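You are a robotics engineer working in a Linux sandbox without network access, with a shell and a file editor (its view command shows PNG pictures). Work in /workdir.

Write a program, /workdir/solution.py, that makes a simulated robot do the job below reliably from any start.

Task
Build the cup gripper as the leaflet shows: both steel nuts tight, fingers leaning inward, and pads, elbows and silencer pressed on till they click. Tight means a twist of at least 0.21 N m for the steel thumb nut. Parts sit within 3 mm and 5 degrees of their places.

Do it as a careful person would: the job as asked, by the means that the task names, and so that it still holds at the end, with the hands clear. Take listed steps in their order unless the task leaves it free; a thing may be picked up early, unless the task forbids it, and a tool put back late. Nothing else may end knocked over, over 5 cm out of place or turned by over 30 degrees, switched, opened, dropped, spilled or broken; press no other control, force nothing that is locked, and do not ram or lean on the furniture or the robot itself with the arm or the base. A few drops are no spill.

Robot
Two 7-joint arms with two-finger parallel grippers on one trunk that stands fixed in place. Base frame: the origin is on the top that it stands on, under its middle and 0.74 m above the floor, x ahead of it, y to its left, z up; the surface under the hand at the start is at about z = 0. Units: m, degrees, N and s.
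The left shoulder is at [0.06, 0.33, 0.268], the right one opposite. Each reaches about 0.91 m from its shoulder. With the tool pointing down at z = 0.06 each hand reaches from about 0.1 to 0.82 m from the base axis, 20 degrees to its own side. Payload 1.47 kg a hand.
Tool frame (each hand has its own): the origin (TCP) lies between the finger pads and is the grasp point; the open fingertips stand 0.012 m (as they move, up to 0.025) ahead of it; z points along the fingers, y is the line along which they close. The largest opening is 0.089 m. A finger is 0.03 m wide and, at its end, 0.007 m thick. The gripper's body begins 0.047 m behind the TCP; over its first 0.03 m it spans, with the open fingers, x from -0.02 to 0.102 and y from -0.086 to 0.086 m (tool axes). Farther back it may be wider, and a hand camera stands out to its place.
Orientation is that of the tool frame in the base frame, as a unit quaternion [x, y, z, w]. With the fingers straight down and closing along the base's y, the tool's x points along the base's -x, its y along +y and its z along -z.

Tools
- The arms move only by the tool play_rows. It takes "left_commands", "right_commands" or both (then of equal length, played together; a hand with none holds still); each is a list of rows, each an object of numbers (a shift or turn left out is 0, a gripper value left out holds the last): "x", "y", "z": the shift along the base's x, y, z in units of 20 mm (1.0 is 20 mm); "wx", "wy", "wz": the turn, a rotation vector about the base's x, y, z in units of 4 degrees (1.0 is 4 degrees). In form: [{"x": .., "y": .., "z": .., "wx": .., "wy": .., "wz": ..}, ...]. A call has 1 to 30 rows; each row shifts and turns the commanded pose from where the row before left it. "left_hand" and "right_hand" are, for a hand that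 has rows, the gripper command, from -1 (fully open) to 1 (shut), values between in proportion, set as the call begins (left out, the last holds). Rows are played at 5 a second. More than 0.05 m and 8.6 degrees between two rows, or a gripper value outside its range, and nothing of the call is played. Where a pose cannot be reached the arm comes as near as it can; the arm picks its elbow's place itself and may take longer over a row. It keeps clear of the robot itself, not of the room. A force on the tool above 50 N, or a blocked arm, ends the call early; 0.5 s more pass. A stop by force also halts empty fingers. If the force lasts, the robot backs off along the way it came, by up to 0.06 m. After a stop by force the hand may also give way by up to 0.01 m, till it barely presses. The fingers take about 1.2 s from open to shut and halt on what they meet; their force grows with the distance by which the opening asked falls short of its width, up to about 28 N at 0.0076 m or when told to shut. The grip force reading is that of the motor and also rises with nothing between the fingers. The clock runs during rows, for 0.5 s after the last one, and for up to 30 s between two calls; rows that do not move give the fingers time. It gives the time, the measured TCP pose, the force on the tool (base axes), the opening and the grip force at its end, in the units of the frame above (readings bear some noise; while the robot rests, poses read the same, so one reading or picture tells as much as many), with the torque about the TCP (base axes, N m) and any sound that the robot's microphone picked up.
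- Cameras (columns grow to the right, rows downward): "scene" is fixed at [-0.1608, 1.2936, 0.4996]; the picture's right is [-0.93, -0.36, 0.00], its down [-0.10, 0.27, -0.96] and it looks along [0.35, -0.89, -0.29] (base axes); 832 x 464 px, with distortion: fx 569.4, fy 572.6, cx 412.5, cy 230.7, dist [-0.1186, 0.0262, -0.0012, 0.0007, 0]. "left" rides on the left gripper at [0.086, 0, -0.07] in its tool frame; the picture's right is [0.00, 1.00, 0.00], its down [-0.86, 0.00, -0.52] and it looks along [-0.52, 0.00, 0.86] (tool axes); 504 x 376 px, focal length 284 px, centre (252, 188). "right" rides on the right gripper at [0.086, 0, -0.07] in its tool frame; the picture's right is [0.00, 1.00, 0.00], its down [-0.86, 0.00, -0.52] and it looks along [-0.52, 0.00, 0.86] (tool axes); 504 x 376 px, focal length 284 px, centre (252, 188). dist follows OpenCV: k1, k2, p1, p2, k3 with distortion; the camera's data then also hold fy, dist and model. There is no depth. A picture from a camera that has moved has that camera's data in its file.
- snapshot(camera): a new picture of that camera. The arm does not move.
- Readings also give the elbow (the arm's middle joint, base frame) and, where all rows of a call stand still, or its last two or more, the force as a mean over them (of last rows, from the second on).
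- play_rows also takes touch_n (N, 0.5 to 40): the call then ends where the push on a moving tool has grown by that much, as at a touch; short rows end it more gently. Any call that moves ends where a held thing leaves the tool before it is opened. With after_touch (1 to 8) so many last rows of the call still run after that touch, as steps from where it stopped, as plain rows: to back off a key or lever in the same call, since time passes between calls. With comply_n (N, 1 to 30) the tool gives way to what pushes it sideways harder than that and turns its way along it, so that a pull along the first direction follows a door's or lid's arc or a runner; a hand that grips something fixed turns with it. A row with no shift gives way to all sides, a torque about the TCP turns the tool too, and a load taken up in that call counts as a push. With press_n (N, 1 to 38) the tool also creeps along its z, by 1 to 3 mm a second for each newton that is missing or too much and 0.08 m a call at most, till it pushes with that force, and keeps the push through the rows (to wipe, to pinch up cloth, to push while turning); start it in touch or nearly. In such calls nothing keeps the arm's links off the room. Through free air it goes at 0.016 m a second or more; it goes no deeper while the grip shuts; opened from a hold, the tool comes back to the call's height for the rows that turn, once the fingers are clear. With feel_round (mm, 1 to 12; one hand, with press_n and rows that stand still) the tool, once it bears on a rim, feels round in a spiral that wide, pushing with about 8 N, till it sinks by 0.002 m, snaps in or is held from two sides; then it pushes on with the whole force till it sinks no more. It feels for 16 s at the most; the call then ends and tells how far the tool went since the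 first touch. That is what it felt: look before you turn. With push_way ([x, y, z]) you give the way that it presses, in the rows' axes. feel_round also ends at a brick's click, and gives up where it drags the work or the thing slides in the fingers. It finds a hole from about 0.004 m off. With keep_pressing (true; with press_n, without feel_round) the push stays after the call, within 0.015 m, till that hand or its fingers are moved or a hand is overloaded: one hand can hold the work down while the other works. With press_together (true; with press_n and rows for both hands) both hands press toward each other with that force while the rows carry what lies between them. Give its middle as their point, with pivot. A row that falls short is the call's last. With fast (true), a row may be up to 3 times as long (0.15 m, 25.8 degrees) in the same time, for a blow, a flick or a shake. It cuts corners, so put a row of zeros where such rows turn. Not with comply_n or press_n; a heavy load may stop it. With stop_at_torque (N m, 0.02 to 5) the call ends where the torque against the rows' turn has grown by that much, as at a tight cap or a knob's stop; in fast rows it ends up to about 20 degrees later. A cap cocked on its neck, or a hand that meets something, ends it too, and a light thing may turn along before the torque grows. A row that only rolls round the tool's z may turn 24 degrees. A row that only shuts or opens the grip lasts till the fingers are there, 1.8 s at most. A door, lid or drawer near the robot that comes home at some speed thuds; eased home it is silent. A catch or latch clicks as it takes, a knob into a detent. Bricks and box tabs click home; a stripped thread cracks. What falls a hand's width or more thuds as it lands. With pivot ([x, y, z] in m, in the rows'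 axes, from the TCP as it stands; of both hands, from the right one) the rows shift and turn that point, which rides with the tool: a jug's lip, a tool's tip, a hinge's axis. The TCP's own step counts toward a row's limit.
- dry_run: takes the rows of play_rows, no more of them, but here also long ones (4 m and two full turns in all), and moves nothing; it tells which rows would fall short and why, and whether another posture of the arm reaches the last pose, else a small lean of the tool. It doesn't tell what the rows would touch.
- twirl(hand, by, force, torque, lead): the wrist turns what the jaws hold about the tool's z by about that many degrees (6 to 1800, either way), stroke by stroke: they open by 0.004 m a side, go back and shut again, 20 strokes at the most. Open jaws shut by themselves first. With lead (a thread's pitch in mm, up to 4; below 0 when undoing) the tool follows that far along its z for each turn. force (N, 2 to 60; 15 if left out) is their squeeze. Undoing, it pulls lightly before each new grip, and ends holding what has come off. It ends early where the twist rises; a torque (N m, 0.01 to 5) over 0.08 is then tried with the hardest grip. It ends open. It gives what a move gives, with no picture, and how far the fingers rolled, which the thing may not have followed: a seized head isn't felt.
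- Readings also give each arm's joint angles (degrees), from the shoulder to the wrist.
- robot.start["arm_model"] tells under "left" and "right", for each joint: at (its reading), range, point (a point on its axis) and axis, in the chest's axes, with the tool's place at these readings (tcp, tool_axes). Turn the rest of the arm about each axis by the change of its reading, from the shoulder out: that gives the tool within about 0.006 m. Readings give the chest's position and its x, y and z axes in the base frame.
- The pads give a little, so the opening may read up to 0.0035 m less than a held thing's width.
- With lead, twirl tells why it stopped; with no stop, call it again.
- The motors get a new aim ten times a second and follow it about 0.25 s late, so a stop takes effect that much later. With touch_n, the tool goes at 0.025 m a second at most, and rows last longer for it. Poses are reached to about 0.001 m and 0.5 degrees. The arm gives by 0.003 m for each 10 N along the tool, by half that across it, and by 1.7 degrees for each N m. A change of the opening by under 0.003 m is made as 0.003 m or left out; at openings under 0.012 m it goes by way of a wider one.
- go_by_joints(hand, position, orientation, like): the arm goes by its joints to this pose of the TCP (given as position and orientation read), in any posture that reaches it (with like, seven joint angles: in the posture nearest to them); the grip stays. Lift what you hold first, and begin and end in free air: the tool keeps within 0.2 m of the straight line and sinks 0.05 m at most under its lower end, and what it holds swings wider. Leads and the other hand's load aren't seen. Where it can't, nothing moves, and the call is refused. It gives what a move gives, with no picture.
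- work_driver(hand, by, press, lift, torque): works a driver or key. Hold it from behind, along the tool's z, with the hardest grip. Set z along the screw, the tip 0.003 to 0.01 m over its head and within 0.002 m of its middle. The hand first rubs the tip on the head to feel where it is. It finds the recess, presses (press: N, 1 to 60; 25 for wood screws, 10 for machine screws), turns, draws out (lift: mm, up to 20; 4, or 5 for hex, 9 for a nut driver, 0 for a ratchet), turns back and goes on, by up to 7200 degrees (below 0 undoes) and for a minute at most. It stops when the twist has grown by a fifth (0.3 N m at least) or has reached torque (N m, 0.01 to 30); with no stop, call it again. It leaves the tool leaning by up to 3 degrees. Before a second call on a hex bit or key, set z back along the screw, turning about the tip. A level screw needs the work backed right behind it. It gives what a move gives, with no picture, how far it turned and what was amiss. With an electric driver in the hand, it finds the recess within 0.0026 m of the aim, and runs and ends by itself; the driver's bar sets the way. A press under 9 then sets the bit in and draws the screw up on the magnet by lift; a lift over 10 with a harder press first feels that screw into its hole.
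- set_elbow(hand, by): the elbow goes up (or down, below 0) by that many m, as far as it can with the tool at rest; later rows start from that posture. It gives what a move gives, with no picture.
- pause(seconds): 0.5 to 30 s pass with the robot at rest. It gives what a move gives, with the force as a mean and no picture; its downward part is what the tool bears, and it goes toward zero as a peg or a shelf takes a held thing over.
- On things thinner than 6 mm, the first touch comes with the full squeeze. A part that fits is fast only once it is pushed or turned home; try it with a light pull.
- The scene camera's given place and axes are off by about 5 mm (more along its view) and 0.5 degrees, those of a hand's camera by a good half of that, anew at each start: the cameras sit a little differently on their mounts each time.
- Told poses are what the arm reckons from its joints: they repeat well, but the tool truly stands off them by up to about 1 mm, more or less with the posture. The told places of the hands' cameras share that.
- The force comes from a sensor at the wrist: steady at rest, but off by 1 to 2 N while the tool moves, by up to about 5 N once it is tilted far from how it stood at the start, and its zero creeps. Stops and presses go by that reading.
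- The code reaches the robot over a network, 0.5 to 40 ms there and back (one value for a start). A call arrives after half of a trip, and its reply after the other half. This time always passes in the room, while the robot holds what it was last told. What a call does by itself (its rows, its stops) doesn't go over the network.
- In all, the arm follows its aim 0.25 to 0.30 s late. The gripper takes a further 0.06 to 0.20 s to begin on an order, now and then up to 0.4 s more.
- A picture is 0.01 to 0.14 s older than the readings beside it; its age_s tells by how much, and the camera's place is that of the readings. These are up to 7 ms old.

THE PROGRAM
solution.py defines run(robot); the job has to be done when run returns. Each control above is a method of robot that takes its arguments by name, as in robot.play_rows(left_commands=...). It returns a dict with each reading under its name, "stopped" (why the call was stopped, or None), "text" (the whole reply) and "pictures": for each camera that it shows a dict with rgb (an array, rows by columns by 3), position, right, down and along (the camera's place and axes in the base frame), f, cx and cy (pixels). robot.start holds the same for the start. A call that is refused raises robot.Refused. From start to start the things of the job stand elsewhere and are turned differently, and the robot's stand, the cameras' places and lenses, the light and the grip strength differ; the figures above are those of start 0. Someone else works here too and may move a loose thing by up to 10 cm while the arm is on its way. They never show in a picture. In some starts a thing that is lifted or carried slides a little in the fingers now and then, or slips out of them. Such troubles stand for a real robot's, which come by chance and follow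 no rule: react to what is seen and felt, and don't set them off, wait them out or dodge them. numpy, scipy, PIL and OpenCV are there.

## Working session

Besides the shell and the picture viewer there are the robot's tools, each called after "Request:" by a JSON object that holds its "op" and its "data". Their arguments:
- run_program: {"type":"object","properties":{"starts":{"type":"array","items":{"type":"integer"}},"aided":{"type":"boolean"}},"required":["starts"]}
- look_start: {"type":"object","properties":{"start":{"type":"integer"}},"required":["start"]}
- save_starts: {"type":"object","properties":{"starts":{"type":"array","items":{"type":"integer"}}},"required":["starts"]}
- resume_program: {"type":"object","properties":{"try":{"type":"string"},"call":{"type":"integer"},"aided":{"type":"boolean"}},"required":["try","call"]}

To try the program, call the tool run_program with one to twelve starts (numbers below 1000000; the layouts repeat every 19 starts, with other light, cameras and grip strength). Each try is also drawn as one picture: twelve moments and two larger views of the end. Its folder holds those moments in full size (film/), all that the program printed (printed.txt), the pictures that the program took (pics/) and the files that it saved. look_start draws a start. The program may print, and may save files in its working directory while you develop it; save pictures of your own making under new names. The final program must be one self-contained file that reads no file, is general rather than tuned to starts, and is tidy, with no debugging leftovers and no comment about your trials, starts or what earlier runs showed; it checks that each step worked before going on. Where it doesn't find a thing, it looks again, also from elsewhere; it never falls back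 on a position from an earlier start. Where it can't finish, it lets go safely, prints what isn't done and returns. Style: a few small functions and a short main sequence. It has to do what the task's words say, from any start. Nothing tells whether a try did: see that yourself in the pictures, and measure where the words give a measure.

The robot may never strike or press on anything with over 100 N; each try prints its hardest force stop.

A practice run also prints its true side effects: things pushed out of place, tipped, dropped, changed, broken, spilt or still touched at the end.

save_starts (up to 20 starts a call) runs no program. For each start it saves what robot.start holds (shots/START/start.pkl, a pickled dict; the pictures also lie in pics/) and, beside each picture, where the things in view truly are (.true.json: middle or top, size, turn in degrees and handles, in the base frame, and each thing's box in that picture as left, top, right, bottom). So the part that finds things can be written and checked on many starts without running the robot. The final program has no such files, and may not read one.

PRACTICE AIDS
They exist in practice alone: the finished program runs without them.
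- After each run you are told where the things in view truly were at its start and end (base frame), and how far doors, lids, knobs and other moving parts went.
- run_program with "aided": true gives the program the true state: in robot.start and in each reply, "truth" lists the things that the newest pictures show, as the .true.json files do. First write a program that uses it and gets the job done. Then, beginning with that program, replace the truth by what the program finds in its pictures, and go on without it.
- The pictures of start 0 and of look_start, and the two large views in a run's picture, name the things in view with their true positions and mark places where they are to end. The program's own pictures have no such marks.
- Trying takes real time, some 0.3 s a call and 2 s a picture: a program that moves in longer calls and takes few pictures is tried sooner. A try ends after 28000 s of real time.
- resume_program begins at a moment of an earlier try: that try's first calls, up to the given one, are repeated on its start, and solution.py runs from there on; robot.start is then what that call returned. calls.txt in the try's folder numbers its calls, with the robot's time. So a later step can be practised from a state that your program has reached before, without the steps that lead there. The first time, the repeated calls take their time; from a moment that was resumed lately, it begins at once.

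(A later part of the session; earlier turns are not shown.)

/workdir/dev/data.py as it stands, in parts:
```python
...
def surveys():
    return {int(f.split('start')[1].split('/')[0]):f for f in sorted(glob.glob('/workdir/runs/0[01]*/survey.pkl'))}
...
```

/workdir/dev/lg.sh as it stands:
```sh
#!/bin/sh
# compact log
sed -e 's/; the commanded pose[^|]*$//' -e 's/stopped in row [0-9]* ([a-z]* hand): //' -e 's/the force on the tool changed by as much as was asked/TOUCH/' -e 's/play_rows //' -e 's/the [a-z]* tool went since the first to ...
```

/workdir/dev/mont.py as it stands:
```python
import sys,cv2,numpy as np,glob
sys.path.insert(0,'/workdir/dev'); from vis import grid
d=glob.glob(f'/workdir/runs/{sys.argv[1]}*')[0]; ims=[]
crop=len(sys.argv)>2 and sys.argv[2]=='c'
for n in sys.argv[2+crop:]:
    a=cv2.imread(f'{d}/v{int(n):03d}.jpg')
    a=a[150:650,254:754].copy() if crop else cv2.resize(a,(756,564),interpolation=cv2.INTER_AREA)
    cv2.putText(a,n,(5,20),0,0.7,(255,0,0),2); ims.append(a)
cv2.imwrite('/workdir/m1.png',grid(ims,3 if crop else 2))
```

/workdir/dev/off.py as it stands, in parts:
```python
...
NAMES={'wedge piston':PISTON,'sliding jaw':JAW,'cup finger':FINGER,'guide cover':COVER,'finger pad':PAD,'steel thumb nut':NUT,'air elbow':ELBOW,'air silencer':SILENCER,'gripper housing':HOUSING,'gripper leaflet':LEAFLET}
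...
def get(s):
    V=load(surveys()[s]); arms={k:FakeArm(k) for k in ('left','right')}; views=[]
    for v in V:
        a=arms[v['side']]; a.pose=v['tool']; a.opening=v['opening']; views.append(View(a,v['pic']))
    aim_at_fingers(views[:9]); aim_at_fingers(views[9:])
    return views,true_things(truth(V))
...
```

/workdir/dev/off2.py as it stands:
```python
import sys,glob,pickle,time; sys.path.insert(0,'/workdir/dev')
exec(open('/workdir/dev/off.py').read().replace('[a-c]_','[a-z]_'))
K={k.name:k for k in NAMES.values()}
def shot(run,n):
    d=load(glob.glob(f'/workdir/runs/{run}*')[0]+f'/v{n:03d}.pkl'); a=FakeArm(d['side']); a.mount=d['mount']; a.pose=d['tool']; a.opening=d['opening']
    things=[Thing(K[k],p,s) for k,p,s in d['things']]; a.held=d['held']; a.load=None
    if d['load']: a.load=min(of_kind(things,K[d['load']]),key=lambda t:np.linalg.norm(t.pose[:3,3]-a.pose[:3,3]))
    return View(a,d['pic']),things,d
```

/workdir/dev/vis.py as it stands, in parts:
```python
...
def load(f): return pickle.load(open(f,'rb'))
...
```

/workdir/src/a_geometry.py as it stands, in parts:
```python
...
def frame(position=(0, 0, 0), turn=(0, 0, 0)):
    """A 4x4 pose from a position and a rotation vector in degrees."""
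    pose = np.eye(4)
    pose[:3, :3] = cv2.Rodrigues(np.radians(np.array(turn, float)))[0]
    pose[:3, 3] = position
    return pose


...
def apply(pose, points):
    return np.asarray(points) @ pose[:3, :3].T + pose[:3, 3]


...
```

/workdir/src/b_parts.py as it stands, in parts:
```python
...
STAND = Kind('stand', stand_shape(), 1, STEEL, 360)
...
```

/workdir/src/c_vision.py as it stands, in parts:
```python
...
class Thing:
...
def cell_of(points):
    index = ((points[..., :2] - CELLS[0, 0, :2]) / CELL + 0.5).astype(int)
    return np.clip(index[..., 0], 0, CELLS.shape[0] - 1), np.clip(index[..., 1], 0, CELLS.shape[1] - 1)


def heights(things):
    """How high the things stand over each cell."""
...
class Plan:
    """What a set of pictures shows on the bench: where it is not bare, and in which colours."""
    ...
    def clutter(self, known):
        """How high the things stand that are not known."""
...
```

```bash
cd /workdir; dev/lg.sh 017 34 230 | grep -v "^ \|^\[.*load\|^\[.*housing 0.[5-9]\|picked True\|seat \[\|twirl" | sed -n '/= right nut/,$p' | sed 's/pick \[.*dry//'
```

```text
[ 288.3 c157] ===== right nut
[ 288.3 c161] move nut [ 192.8 -250.8 10.2] left FINAL w30 pitch 0 skew 0 cost 0.6 
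[ 295.2 c165] v33 confirm nut False 0.25 [ 0.1 0.3 -0.1] [ 0. -0. 96.2]
[ 295.2 c165] TROUBLE in pick_up the nut is not where it was
[ 390.4 c213] survey hous(285,35 0.52) leaf(608,66 0.89) pad(412,-186 0.53) pad(359,-302 0.56) elbo(371,17 0.54) elbo(279,225 0.54) sile(362,197 0.52) nut(27,-132 0.52) fing(488,-228 0.51) fing(556,-288 0.52) nut(193,-251 0.52)
[ 390.4 c217] move nut [ 192.8 -250.9 10.2] left FINAL w30 pitch 0 skew 0 cost 0.6 
[ 410.5 c222] v52 confirm nut True 0.33 [-0.1 0. -0.3] [ 0. -0. 0.]
[ 429.0 c236] {'touch_n': 4} pos [305. -65.4 89.3] F [-0.4, 0.5, 0.1] open 0.0297 | TOUCH
[ 429.0 c236] is_on True [0.1 0.1 7.1]
[ 584.8 c239] fastened [ 1.7 -0.3 1. ]
[ 588.1 c243] v54 housing 0.44 [-0.6 0.1 0.4] [0. 0.3 0.3] z 0.4
[ 588.1 c243] done right nut 0.55 [-0.6 -0.1 -0.2]
[ 588.1 c243] ===== left nut
[ 588.1 c245] move nut [ 26.6 -131.6 10.4] left FINAL w30 pitch 0 skew 0 cost 1.1 
[ 596.8 c249] v55 confirm nut True 0.52 [ 0.3 -0.3 -0.3] [-0. -0. -0.]
[ 617.4 c263] {'touch_n': 4} pos [305.1 134.4 89.8] F [-0.3, 0.1, 0.8] open 0.0301 | TOUCH
[ 617.4 c263] is_on True [ 0.3 -0.3 7.4]
[ 784.7 c266] fastened [-0.5 1.1 -1.7]
[ 788.1 c270] done left nut 0.60 [ 0.1 -0.3 -0.1]
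[ 788.1 c270] ===== silencer
[ 788.1 c272] move silencer [362. 197. 10.1] left stage [458. 360. 0.] up=True w20 pitch -35 skew -24 cost 7.2 
[ 796.5 c276] v58 confirm silencer True 0.72 [ 0.5 0.2 -0.1] [-0. -0. -0.1]
[ 815.8 c287] {'touch_n': 2} pos [447.8 341.5 34. ] F [-0.5, 0.7, 0.5] open 0.0203 | TOUCH
[ 819.1 c292] move silencer [458. 360. 18.] left FINAL w20 pitch 0 skew 0 cost 3.0 
[ 825.8 c296] v59 confirm silencer True 0.66 [-1.3 -0.3 0.1] [0. 0. 0.]
[ 831.3 c300] {'touch_n': 5} pos [456.6 359.8 46.4] F [-0.8, -0.1, 1.2] open 0.0347 | TOUCH
[ 831.3 c300] TROUBLE in pick_up the fingers met something on the way down to the silencer
[ 918.8 c347] survey hous(286,35 0.59) leaf(608,66 0.89) pad(413,-186 0.57) pad(359,-302 0.58) elbo(371,17 0.50) elbo(280,225 0.56) sile(457,359 0.53) fing(488,-228 0.54) fing(556,-288 0.55)
[ 918.8 c349] move silencer [457. 359.2 18. ] left FINAL w20 pitch 0 skew 0 cost 4.0 
[ 932.7 c353] v78 confirm silencer True 0.76 [-0.1 0.3 -0. ] [-0. -0. 0.]
[ 953.3 c367] {'touch_n': 4} pos [253.9 34.5 56.2] F [-0.6, 0.7, 1.1] open 0.0199 | TOUCH
[ 953.3 c367] is_on True [ 0. -0.3 1.3]
[ 954.7 c368] {'press_n': 8} pos [254.1 34.3 56. ] F [-2.2, 3.3, 8.4] open 0.0199 | 
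[ 956.1 c369] {'press_n': 12} pos [254.2 34.3 55.9] F [-3.1, 4.5, 11.3] open 0.0199 | 
[ 957.4 c370] {'press_n': 16} pos [254.3 34.3 55.8] F [-4.0, 6.2, 16.2] open 0.0199 | 
[ 958.8 c371] {'press_n': 20} pos [254.5 34.6 54.8] F [-4.3, 7.5, 18.9] open 0.0199 | heard: snap
[ 958.8 c371] fastened [ 0.6 -0.2 -0.1]
[ 963.5 c376] done silencer 0.80 [ 0.2 -0. -0. ]
[ 963.5 c376] ===== right elbow
[ 978.4 c380] move elbow [279.8 224.9 7.2] right stage [296.1 258.5 8. ] up=False w25 pitch 0 skew 0 cost 9.2 
[ 991.3 c385] v81 confirm elbow True 0.67 [ 0.2 -0.1 -0.1] [ 0. 0. -0.5]
[1012.8 c400] {'touch_n': 2} pos [280.4 245.5 26.1] F [-0.1, -0.2, 0.2] open 0.0245 | TOUCH
[1016.5 c405] move elbow [286. 248. 8.] right stage [288. 251.5 0. ] up=True w25 pitch 55 skew 0 cost 3.9 
[1027.1 c409] v82 confirm elbow True 0.65 [-0.5 -0. -0. ] [ 0. 0. -1.5]
[1048.9 c423] {'touch_n': 2} pos [302.8 238.1 32.2] F [-1.0, -0.6, 0.5] open 0.0245 | TOUCH
[1052.2 c428] move elbow [286. 248. 14.] right FINAL w16 pitch 0 skew 0 cost 3.2 
[1060.6 c432] v83 confirm elbow True 0.60 [ 0.1 0.1 -0.2] [-0. -0. -7.3]
[1080.1 c446] {'touch_n': 4} pos [255. -12.9 49.2] F [-0.4, -0.7, 1.0] open 0.0161 | TOUCH
[1080.1 c446] is_on True [-0.2 0.2 0.7]
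[1081.5 c447] {'press_n': 8} pos [254.9 -12.8 49.1] F [-1.9, -2.8, 6.7] open 0.0161 | 
[1082.9 c448] {'press_n': 12} pos [254.9 -12.7 48.9] F [-3.3, -5.0, 12.4] open 0.0161 | 
[1084.2 c449] {'press_n': 16} pos [254.9 -12.6 48.8] F [-4.0, -6.2, 15.3] open 0.0161 | 
[1085.6 c450] {'press_n': 20} pos [254.8 -12.9 47.9] F [-5.1, -8.0, 19.1] open 0.0161 | heard: snap
[1085.6 c450] fastened [-0.4 0.1 -0.6]
[1090.1 c455] done right elbow 0.38 [ 0. -0.2 -0.1]
[1090.1 c455] ===== left elbow
[1090.1 c457] move elbow [370.9 17.4 7.2] right stage [429.5 -9.9 8. ] up=False w25 pitch 0 skew 0 cost 10.2 
[1096.5 c461] v86 confirm elbow True 0.63 [-0.6 0.4 -0. ] [-0. 0. 1.3]
[1117.1 c476] {'touch_n': 2} pos [423.2 -28.1 27.6] F [-0.1, -0.6, 0.6] open 0.0245 | TOUCH
[1120.5 c481] move elbow [426. -24. 8.] right stage [429.5 -24. 0. ] up=True w25 pitch 55 skew 24 cost 7.6 
[1130.5 c485] v87 confirm elbow True 0.66 [0.4 0.4 0.1] [-0. 0. -0.4]
[1155.5 c499] {'touch_n': 2} pos [435.4 -42.5 34.3] F [-1.4, -1.0, 0.7] open 0.0255 | TOUCH
[1158.8 c504] move elbow [426. -26. 14.] right FINAL w16 pitch 0 skew 0 cost 3.0 
[1167.0 c508] v88 confirm elbow True 0.61 [-8.1 -5.1 -0.2] [ 0. 0. -6.7]
[1167.0 c508] picked False opening 30.4
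[1167.0 c510] move elbow [417.7 -30.7 13.8] right FINAL w16 pitch 0 skew 0 cost 3.0 
[1170.4 c514] v89 confirm elbow True 0.59 [ 0.3 0.5 -0.2] [-0. 0. -0.]
[1182.8 c523] v90 housing 0.46 [-0. -0.1 0.3] [ 0. -0.6 -0.1] z 0.6
[1189.1 c528] {'touch_n': 4} pos [253.7 83.4 50.4] F [-0.5, -1.0, 1.2] open 0.0161 | TOUCH
[1189.1 c528] is_on True [0. 0. 1.5]
[1190.4 c529] {'press_n': 8} pos [253.9 83.5 50.2] F [-2.0, -4.0, 8.4] open 0.0161 | 
[1191.8 c530] {'press_n': 12} pos [253.9 83.5 50.2] F [-2.6, -5.2, 11.0] open 0.0161 | 
[1193.2 c531] {'press_n': 16} pos [253.9 83.6 50.1] F [-3.6, -7.3, 15.8] open 0.0161 | 
[1194.5 c532] {'press_n': 20} pos [253.9 83.4 48.9] F [-3.8, -8.9, 18.8] open 0.0161 | heard: snap
[1194.5 c532] fastened [ 0.2 -0.1 -0. ]
[1199.1 c537] done left elbow 0.57 [-0. 0.1 -0.2]
[1199.1 c537] ===== right finger
[1199.1 c539] move finger [ 555.7 -288. 37.7] right FINAL w22 pitch 0 skew 0 cost 0.0 
[1207.0 c543] v92 confirm finger True 0.68 [-0.6 -0.4 -0.1] [ 0. -0. -0.3]
[1227.0 c557] {'touch_n': 4} pos [304.4 -2.8 117.9] F [-0.1, -1.2, 0.4] open 0.022 | TOUCH
[1227.0 c557] is_on True [-0. 0.3 -0. ]
[1228.2 c558] {'press_n': 6} pos [304.5 -2.5 117.7] F [-2.1, -2.4, 7.0] open 0.022 | 
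[1228.2 c558] fastened [ 0.1 0.3 -0.2]
[1232.0 c562] done right finger 0.50 [0.7 0.1 0.2]
[1232.0 c562] ===== left finger
[1232.0 c564] move finger [ 487.8 -228.2 37.8] right FINAL w22 pitch 0 skew 0 cost 0.0 
[1238.5 c568] v95 confirm finger True 0.75 [-0.3 -0.1 0. ] [-0. 0. -0.2]
[1258.7 c582] {'touch_n': 4} pos [304.5 74.1 117.4] F [0.1, -0.5, 0.4] open 0.022 | TOUCH
[1258.7 c582] is_on True [ 0. 0.6 -0.3]
[1259.9 c583] {'press_n': 6} pos [304.6 74.4 117.4] F [-1.0, -2.3, 5.0] open 0.022 | 
[1259.9 c583] fastened [ 0.2 0.8 -0.3]
[1264.6 c588] done left finger 0.59 [-1.2 -0.1 0. ]
[1264.6 c588] ===== right pad
[1274.5 c592] move pad [ 412.7 -186.4 11.7] left FINAL w22 pitch 0 skew 0 cost 0.3 
[1286.8 c597] v98 confirm pad True 0.65 [-0.2 -0.2 -0.3] [0. 0. 0.]
[1305.6 c611] {'touch_n': 4} pos [305.8 0.4 160.3] F [-0.4, 1.0, 0.2] open 0.022 | TOUCH
[1305.6 c612] is_on False [ 1. -0.3 14.1]
[1307.4 c613] {'press_n': 9} pos [304.4 0.4 153.4] F [0.0, 1.1, -0.3] open 0.022 | 
[1307.4 c614] is_on False [-0.5 -0.2 7.2]
[1325.3 c615] {'press_n': 10, 'feel_round': 3} pos [306.9 -0. 145. ] F [-2.4, 2.4, 9.0] open 0.022 | went [0.0017, -0.0007, 0.0]
[1325.3 c615] is_on True [ 2.2 -0.6 -1.2]
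[1326.7 c616] {'press_n': 8} pos [306.6 -0.1 145.1] F [-2.3, 1.8, 7.5] open 0.022 | 
[1328.0 c617] {'press_n': 12} pos [306.8 -0.5 144.9] F [-2.4, 3.3, 11.4] open 0.022 | 
[1329.4 c618] {'press_n': 16} pos [306.5 -0.5 143.9] F [-4.9, 3.6, 15.2] open 0.022 | heard: snap
[1329.4 c618] fastened [ 1.7 -1.3 -2.3]
[1334.1 c623] done right pad 0.21 [-0.9 -0.3 -0.3]
[1334.1 c623] ===== left pad
[1343.7 c627] move pad [ 359.3 -302.4 11.7] right FINAL w22 pitch 0 skew 0 cost 1.0 
[1351.5 c631] v103 confirm pad True 0.69 [-0.2 -0.4 -0.3] [-0. 0. -0.]
[1372.8 c645] {'touch_n': 4} pos [304.8 71. 145.2] F [-0.2, -0.7, 0.8] open 0.022 | TOUCH
[1372.8 c645] is_on True [ 0.1 -0. 0.3]
[1374.2 c646] {'press_n': 8} pos [305.7 71.1 145. ] F [-2.0, -3.7, 9.2] open 0.022 | 
[1375.5 c647] {'press_n': 12} pos [305.6 71.4 144.9] F [-2.1, -4.5, 13.4] open 0.022 | 
[1376.9 c648] {'press_n': 16} pos [305.7 71.5 144.8] F [-2.1, -5.0, 15.4] open 0.022 | 
[1378.3 c649] {'press_n': 20} pos [305.9 72.2 144. ] F [-3.7, -7.6, 20.5] open 0.022 | heard: snap
[1378.3 c649] fastened [ 1.3 1.2 -0.9]
[1383.4 c654] done left pad 0.58 [-0.2 0.8 -0.2]
```

```bash
cd /workdir && dev/lg.sh 017 22 330 | grep -v "^ \|^\[.*housing 0.[5-9]\|picked True\|seat \[\|twirl" | sed -n '/= silencer/,$p'; dev/lg.sh 017 22 | grep "load\|is_on" | head -20
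```

```text
[ 742.7 c267] ===== silencer
[ 755.2 c271] move silencer [388.3 257.7 10. ] left stage [388. 258. 0.] up=True w20 pitch -35 skew 0 cost 2.0 pick [340.8 -10.9 31.1 62.2 -27.3 21.9] place [341. -15.8 28.1 105.8 55. -0. ] 3s 2 dry
[ 763.6 c275] v42 confirm silencer True 0.42 [ 0.3 1.1 -0.2] [ 0. -0. -2.3]
[ 786.4 c289] {'touch_n': 2} pos [387.1 235.4 28.6] F [-0.2, -0.3, 1.6] open 0.02 | TOUCH
[ 789.7 c294] move silencer [388. 258. 18.] left FINAL w20 pitch 0 skew 0 cost 3.0 pick [335.8 -12.4 39. -2.6 0. 0. ] place [329.7 -63.6 55. 63.7 0. 0. ] 0s 2 dry
[ 799.3 c299] v43 confirm silencer True 0.42 [-0.5 -0.7 -0. ] [-0. 0. 0.]
[ 813.2 c308] v44 load 0.39 [-0. 0. -0.3] [-0. -0. -0.]
[ 819.4 c313] {'touch_n': 4} pos [205.4 35.7 56.3] F [-0.6, 0.1, 2.1] open 0.02 | TOUCH
[ 819.4 c313] is_on True [ 0.7 -0. 1.7]
[ 820.8 c314] {'press_n': 8} pos [205.7 35.4 56.2] F [-1.6, 0.6, 6.6] open 0.02 | 
[ 822.2 c315] {'press_n': 12} pos [205.8 35.2 56.1] F [-2.6, 4.2, 12.7] open 0.02 | 
[ 823.6 c316] {'press_n': 16} pos [205.8 35.2 56. ] F [-4.1, 4.8, 18.0] open 0.02 | 
[ 825.0 c317] {'press_n': 20} pos [205.8 35.5 55.1] F [-4.5, 7.4, 20.9] open 0.02 | heard: snap
[ 825.0 c317] fastened [1.1 0. 0.5]
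[ 829.5 c322] done silencer 0.56 [ 0.2 -0. -0.1]
[ 829.5 c322] ===== right elbow
[ 829.5 c324] move elbow [162.7 226.2 7. ] left stage [382. 186. 0.] up=True w25 pitch 55 skew 0 cost 8.0 pick [141.8 -51.9 28.1 78.6 24.7 -49.1] place [358. -27.3 31. -62.6 35. 0. ] 5s 2 dry
[ 843.0 c328] v46 confirm elbow True 0.64 [ 1.2 -0.1 0. ] [ 0. 0. -1.3]
[ 844.0 c329] {} pos [147. 219.2 67.7] F [-0.1, 0.2, 1.1] open 0.0384 | left hand out of reach, approached as far as the arm can: row 1 (row 1: the arm would meet the robot's body; short by 0.005 m and 1.0 degrees)
[ 844.7 c330] {} pos [147.1 219.2 67.8] F [-0.1, 0.0, 0.8] open 0.0384 | left hand out of reach, approached as far as the arm can: row 1 (row 1: the arm would meet the robot's body; short by 0.005 m and 1.0 degrees)
[ 845.5 c331] {} pos [147. 219.2 67.8] F [0.0, 0.0, 1.1] open 0.0384 | left hand out of reach, approached as far as the arm can: row 1 (row 1: the arm would meet the robot's body; short by 0.005 m and 1.0 degrees)
[ 845.5 c331] TROUBLE in pick_up the left arm fell short of its aim
[ 850.3 c333] {} pos [286.2 242.6 96.2] F [0.2, -0.3, 1.5] open 0.0384 | left hand out of reach, approached as far as the arm can: row 12 (row 12: the arm would meet the robot's body; short by 0.004 m and 1.0 degrees)
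[ 851.1 c334] {} pos [286.1 242.5 96.1] F [0.2, -0.5, 1.1] open 0.0384 | left hand out of reach, approached as far as the arm can: row 1 (row 1: joint 4 at its end (1 is at the shoulder); short by 0.017 m and 2.0 degrees)
[ 851.1 c334] TROUBLE in recover the left arm fell short of its aim
[ 851.1 c334] TROUBLE in install the left arm fell short of its aim
[ 851.1 c334] Traceback (most recent call last):
<run_path>.Trouble: the left arm fell short of its aim

During handling of the above exception, another exception occurred:

Traceback (most recent call last):
<run_path>.Trouble: the left arm fell short of its aim

[ 149.1 c64] v20 load 0.27 [ 0. -0. -0.] [ 0. 0. -0.]
[ 155.5 c70] v21 load 0.30 [ 0. -0. 0.1] [-0. 0. 0.]
[ 155.5 c70] is_on False [ 0. -0.2 16.7]
[ 157.3 c72] v22 load 0.26 [0. 0. 0.1] [-0. 0. 0.]
[ 157.3 c72] is_on False [ 0.5 -0. 16.6]
[ 160.2 c73] is_on True [ 1.2 0.7 -0.6]
[ 201.9 c95] v25 load 0.32 [ 0. 0. -0.4] [ 0. 0. -0.]
[ 208.2 c100] is_on True [-0.2 -0. 0.1]
[ 285.8 c151] v29 load 0.38 [ 0. 0. -0.4] [-0. 0. 0.]
[ 292.0 c156] is_on True [ 0.2 0.6 -0.1]
[ 314.8 c176] v32 load 0.56 [-0. -0. -0.5] [ 0. 0. -0.]
[ 322.0 c181] is_on True [0.3 0.2 0.9]
[ 347.1 c201] v35 load 0.37 [-0. -0. 0.3] [ 0. 0. -0.]
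[ 352.9 c207] v36 load 0.29 [-0. -0. 0.4] [ 0. -0. -0.]
[ 352.9 c207] is_on False [ 0.1 0.2 13.5]
[ 354.6 c208] is_on True [-0. -0.4 6.5]
[ 568.4 c255] v40 load 0.40 [-0. -0. -0.4] [ 0. 0. -0.]
[ 574.8 c260] is_on True [0. 0.4 7.4]
[ 813.2 c308] v44 load 0.39 [-0. 0. -0.3] [-0. -0. -0.]
[ 819.4 c313] is_on True [ 0.7 -0. 1.7]
```

```bash
cd /workdir && export OMP_NUM_THREADS=1 OPENBLAS_NUM_THREADS=1 && dev/lg.sh 017 34 200 | sed -n '1,/= right nut/p' | grep "housing\|is_on\|press\|fastened" | cut -c1-150; python - <<'E'
import json,glob
ks=set()
for f in glob.glob('/workdir/shots/*/*.true.json')+glob.glob('/workdir/shots/*/pics/*.true.json'):
    d=json.load(open(f))
    for t in (d if isinstance(d,list) else d.get('things',[])): ks|=set(t)
print(ks, type(d), list(d) if isinstance(d,dict) else '')
E
cat > dev/t20.py <<'E'
exec(open('/workdir/dev/off2.py').read())
run=sys.argv[1]; S=[shot(run,n) for n in range(1,19)]
_,things,d=shot(run,19); mounts={}
for n in range(19,60):
    try: v,_,dd=shot(run,n); mounts.setdefault(dd['side'],dd['mount'])
    except Exception: break
views=[s[0] for s in S]
for v in views: v.arm.mount=mounts[v.arm.side]
plan=Plan(views); known=[Thing(STAND,np.eye(4))]+things
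cl=plan.clutter(known); tops=np.maximum(cl,heights(known))
im=cv2.applyColorMap((np.clip(tops/0.2,0,1)*255).astype('uint8'),cv2.COLORMAP_JET)
seen={}
for s in S:
    for t in s[2]['truth'] or []: seen[t['name'],tuple(np.round(t['centre'],2))]=t
for t in seen.values():
    if t['name'] in NAMES: continue
    sz=np.array(t['size']); c=np.array(t['centre']); P=apply(frame(c,t['yaw']*Z),[[i*sz[0]/2,j*sz[1]/2,0] for i,j in((1,1),(1,-1),(-1,-1),(-1,1))])
    i,j=cell_of(P); cv2.polylines(im,[np.c_[j,i].astype('int32')],True,(255,255,255),1); print(t['name'],c,sz,cl[cell_of(c)])
cv2.imwrite('/workdir/m1.png',cv2.resize(im[::-1,::-1],None,fx=1.5,fy=1.5,interpolation=cv2.INTER_NEAREST))
E
python dev/t20.py 017_start34 | head -20; cp m1.png m2.png;  python dev/mont.py 017_start34 33 59 102 101
```

```text
[ 150.2 c63] v20 housing 0.61 [ 0.1 -0.5 0. ] [ 0.1 0.1 -0.1] z 0.6
[ 156.0 c69] is_on False [ 0.8 -0.1 29.8]
[ 157.8 c70] {'press_n': 9} pos [307.6 34.3 77.9] F [-0.5, 0.3, -1.0] open 0.0119 | 
[ 157.8 c71] is_on False [ 0.5 -0.3 13.8]
[ 165.6 c72] {'press_n': 10, 'feel_round': 3} pos [303.2 34.8 65.1] F [0.0, 0.3, 1.2] open 0.0119 | went [-0.0046, 0.0007, 0.0005] / it sank and bears
[ 165.6 c72] is_on True [-3.1 0.1 1.1]
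[ 165.6 c72] fastened [-3.1 0.1 1.1]
[ 169.0 c76] SEEK housing
[ 169.0 c76] v23 housing 0.61 [-2.8 -0.1 -0. ] [-0. 0. 0.1] z 0.6
[ 187.7 c91] v25 housing 0.63 [ 0.5 -0.3 0.2] [-0.1 0.1 -0. ] z 0.7
[ 194.0 c96] is_on True [-0.4 -0.3 0.6]
[ 195.1 c97] {'press_n': 6} pos [304.7 -10.5 65.1] F [-1.7, 2.4, 4.5] open 0.022 | 
[ 195.1 c97] fastened [-0.2 -0.4 0.5]
[ 198.7 c101] v26 housing 0.66 [-0.3 0.6 -0.2] [0. 0. 0.1] z 0.6
[ 230.6 c118] v28 housing 0.66 [ 0.1 0.2 -0. ] [-0.1 0. 0.1] z 0.5
[ 237.6 c123] is_on True [ 0.1 -0.4 -0.2]
[ 238.8 c124] {'press_n': 6} pos [304.8 78.5 63.7] F [-1.6, -2.7, 4.1] open 0.022 | 
[ 238.8 c124] fastened [ 0.2 -0.2 -0.2]
[ 243.3 c129] v29 housing 0.72 [-0.2 -0.1 0.3] [-0. -0. -0.1] z 0.9
[ 276.1 c147] v31 housing 0.86 [-0.1 -0.3 -0.9] [ 0.1 0. -0.2] z 0.0
[ 283.1 c152] is_on True [ 0.7 -0.5 1.3]
[ 284.3 c153] {'press_n': 6} pos [305.3 33.4 61.6] F [-0.8, 1.3, 2.2] open 0.056 | 
[ 284.3 c153] fastened [ 0.8 -0.6 1.3]
[ 288.3 c157] v32 housing 0.58 [0.4 0. 0.6] [ 0. -0. 0.1] z 0.6
{'yaw', 'foot_top_z', 'box', 'centre', 'name', 'size', 'tilt'} <class 'dict'> ['time_s', 'things']
core pin [0.41 0.68 0.07] [0.03 0.03 0.13] 0.17
core pin [0.41 0.72 0.07] [0.03 0.03 0.13] 0.17
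guide bush [0.41 0.62 0.05] [0.02 0.02 0.09] 0.17
cavity half [0.44 0.44 0.04] [0.03 0.05 0.09] 0.0
cavity half [0.44 0.51 0.04] [0.03 0.05 0.09] 0.28
cavity half [0.34 0.44 0.04] [0.03 0.05 0.09] 0.0
cavity half [0.34 0.51 0.04] [0.03 0.05 0.09] 0.28
```

View /workdir/m2.png

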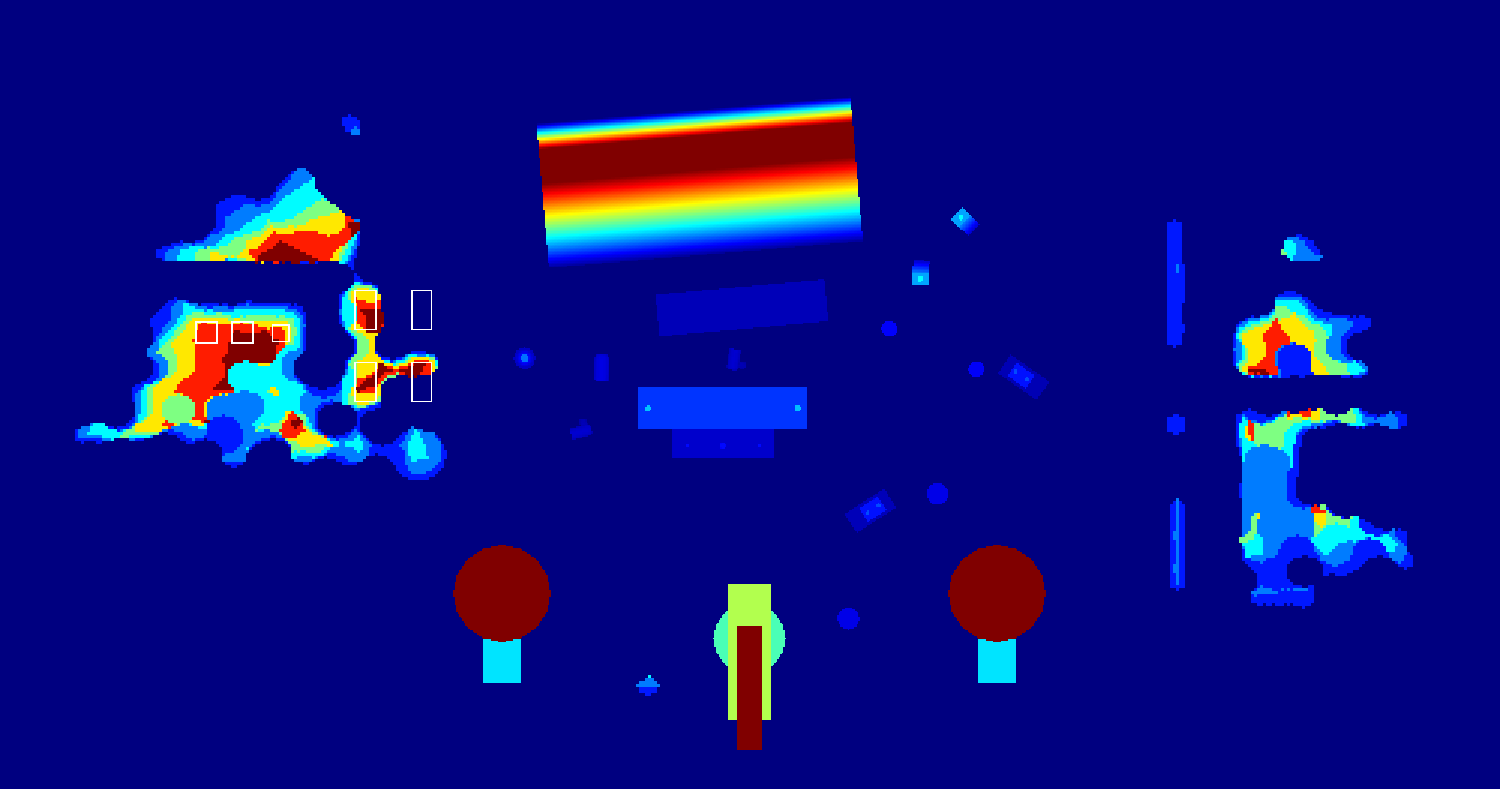

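View /workdir/m1.png

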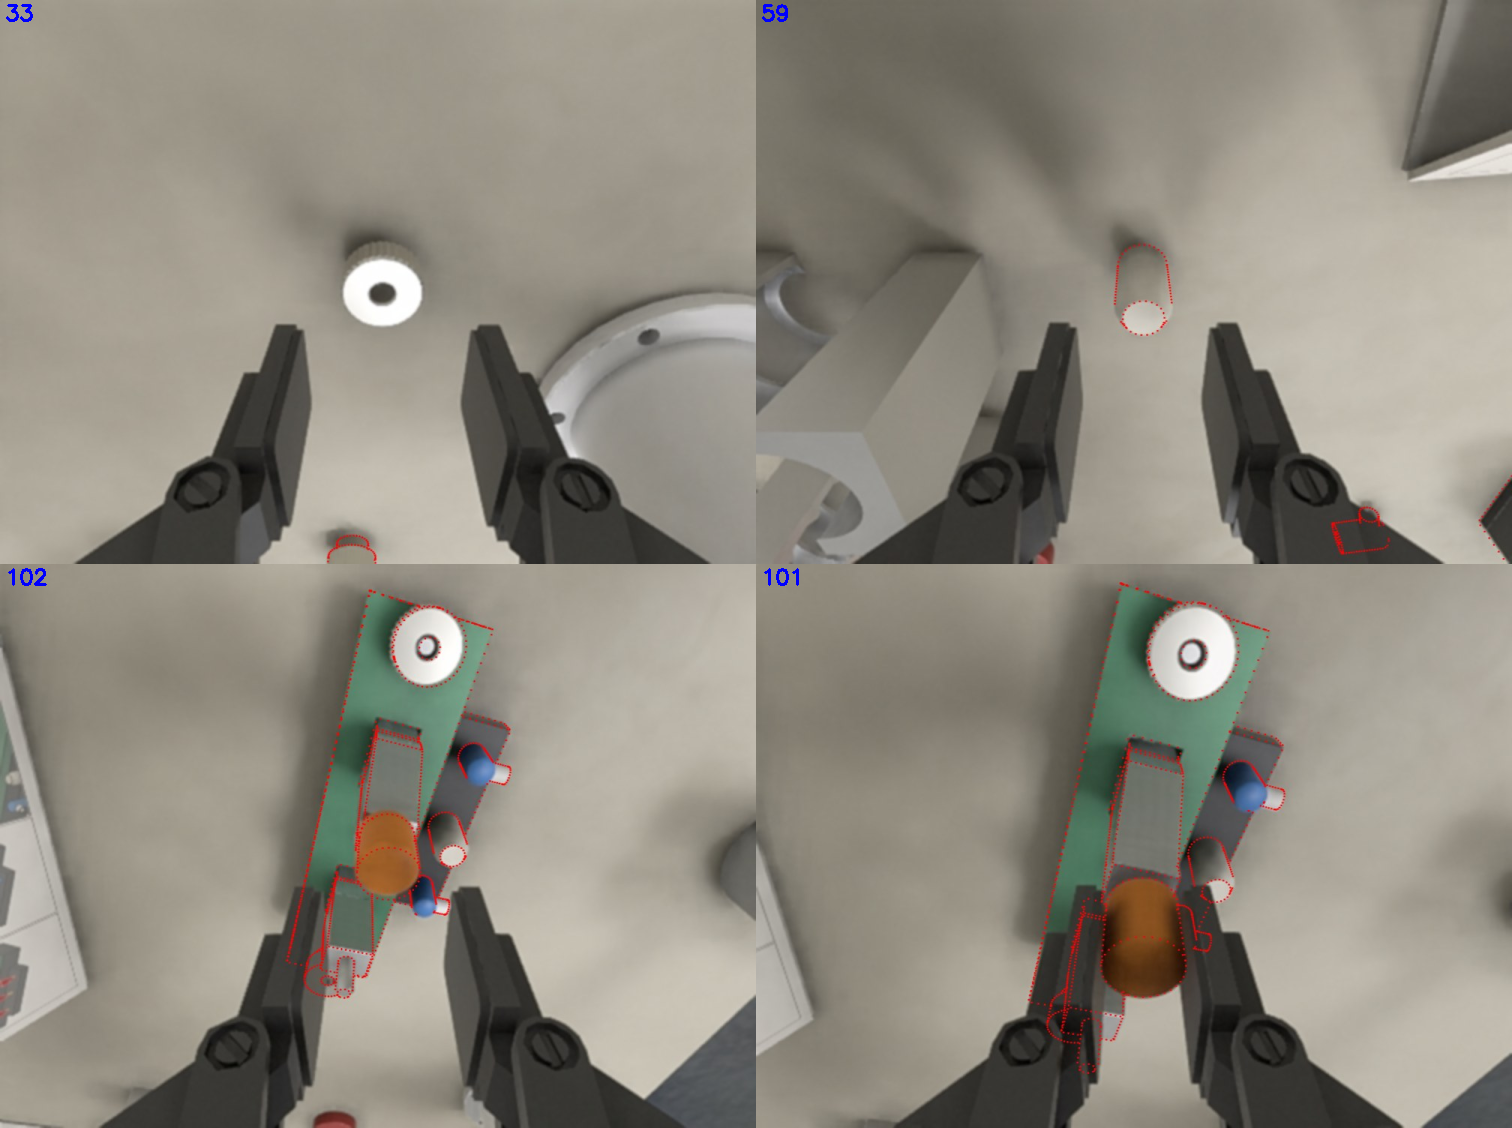

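```bash
cd /workdir && export OMP_NUM_THREADS=1 OPENBLAS_NUM_THREADS=1 && cat dev/data.py && cat > dev/t21.py <<'E'
exec(open('/workdir/dev/off.py').read())
for s in sorted(surveys()):
    V=load(surveys()[s]); seen={}
    for v in V:
        for t in v['truth'] or []: seen[t['name'],tuple(np.round(t['centre'],2))]=t
    own=np.array([t['centre'] for t in seen.values() if t['name'] in NAMES and 'leaflet' not in t['name']])
    oth=[t for t in seen.values() if t['name'] not in NAMES]
    lo,hi=own[:,1].min(),own[:,1].max()
    def gap(t): return max(t['centre'][1]-hi,lo-t['centre'][1])
    oth.sort(key=gap)
    print(s,f'y {lo:.2f} {hi:.2f} x {own[:,0].min():.2f} {own[:,0].max():.2f}',[(t['name'][:8],round(gap(t),2),round(t['centre'][2]+t['size'][2]/2,2)) for t in oth[:6:2]])
E
python dev/t21.py | sed 's/np.float64//g'
```

```text
import glob,pickle,numpy as np
def surveys():
    return {int(f.split('start')[1].split('/')[0]):f for f in sorted(glob.glob('/workdir/runs/0[01]*/survey.pkl'))}
def truth(V):
    T={}
    for v in V:
        for t in v['truth']: T[(t['name'],*t['centre'])]=t
    T=list(T.values())
    if not any(t['name']=='gripper housing' for t in T):
        c=[t['centre'] for t in T if t['name']=='cavity half' and t['yaw']==-90]; c=min(c)
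        x=c[0] if c[0] in (0.292,0.342) else c[0]-0.095
        T.append(dict(name='gripper housing',centre=[x-0.054,round((c[1]-0.401-0.035)/0.05)*0.05+0.035,0.032],yaw=-90.,size=None))
    return T
if __name__=='__main__':
    for s,f in surveys().items():
        T=truth(pickle.load(open(f,'rb'))); print(s,sum(t['name'] in('wedge piston','sliding jaw','cup finger','guide cover','finger pad','steel thumb nut','air elbow','air silencer') for t in T),[(t['name'][8:],t['centre'],t['yaw'],t['size']) for t in T if t['name'].startswith('gripper')])
    print({t['name']:(t['size'],t['tilt']) for t in T if 'tilt' in t})
0 y -0.24 0.44 x 0.07 0.48 [('cavity h', (0.15), 0.09), ('cavity h', (0.22), 0.09), ('sprue bu', (0.24), 0.03)]
2 y -0.76 -0.03 x 0.10 0.46 [('cavity h', (0.11), 0.09), ('locating', (0.12), 0.01), ('cavity h', (0.19), 0.09)]
20 y -0.28 0.34 x 0.09 0.44 [('cavity h', (0.2), 0.09), ('cavity h', (0.28), 0.09), ('sprue bu', (0.29), 0.03)]
22 y -0.34 0.26 x 0.15 0.41 [('cavity h', (0.18), 0.09), ('cavity h', (0.25), 0.09), ('guide bu', (0.37), 0.09)]
23 y -0.16 0.38 x 0.06 0.48 [('cavity h', (0.21), 0.09), ('locating', (0.21), 0.01), ('cavity h', (0.28), 0.09)]
24 y -0.23 0.41 x 0.10 0.45 [('cavity h', (0.08), 0.09), ('cavity h', (0.16), 0.09), ('guide bu', (0.27), 0.09)]
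25 y -0.24 0.39 x 0.08 0.43 [('cavity h', (0.1), 0.09), ('cavity h', (0.18), 0.09), ('guide bu', (0.29), 0.09)]
26 y -0.46 0.19 x 0.13 0.44 [('cavity h', (0.1), 0.09), ('locating', (0.1), 0.01), ('cavity h', (0.17), 0.09)]
27 y -0.29 0.37 x 0.07 0.44 [('cavity h', (0.17), 0.09), ('cavity h', (0.24), 0.09), ('guide bu', (0.36), 0.09)]
28 y -0.40 0.30 x 0.11 0.48 [('cavity h', (0.13), 0.09), ('cavity h', (0.21), 0.09), ('guide bu', (0.32), 0.09)]
29 y -0.41 0.19 x 0.11 0.47 [('cavity h', (0.2), 0.09), ('cavity h', (0.27), 0.09), ('core pin', (0.44), 0.14)]
30 y -0.26 0.31 x 0.03 0.45 [('cavity h', (0.13), 0.09), ('cavity h', (0.2), 0.09), ('guide bu', (0.31), 0.09)]
31 y -0.44 0.29 x 0.12 0.57 [('cavity h', (0.1), 0.09), ('cavity h', (0.17), 0.09), ('guide bu', (0.29), 0.09)]
32 y -0.46 0.28 x 0.07 0.44 [('cavity h', (0.11), 0.09), ('cavity h', (0.18), 0.09), ('core pin', (0.35), 0.14)]
33 y -0.50 0.17 x 0.14 0.47 [('cavity h', (0.11), 0.09), ('locating', (0.12), 0.01), ('guide bu', (0.3), 0.09)]
34 y -0.37 0.30 x 0.03 0.56 [('cavity h', (0.14), 0.09), ('cavity h', (0.21), 0.09), ('guide bu', (0.32), 0.09)]
35 y -0.41 0.29 x 0.08 0.56 [('cavity h', (0.15), 0.09), ('cavity h', (0.23), 0.09), ('guide bu', (0.34), 0.09)]
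36 y -0.41 0.25 x 0.10 0.52 [('cavity h', (0.14), 0.09), ('cavity h', (0.21), 0.09), ('guide bu', (0.33), 0.09)]
37 y -0.38 0.32 x 0.13 0.45 [('cavity h', (0.12), 0.09), ('cavity h', (0.2), 0.09), ('guide bu', (0.31), 0.09)]
```

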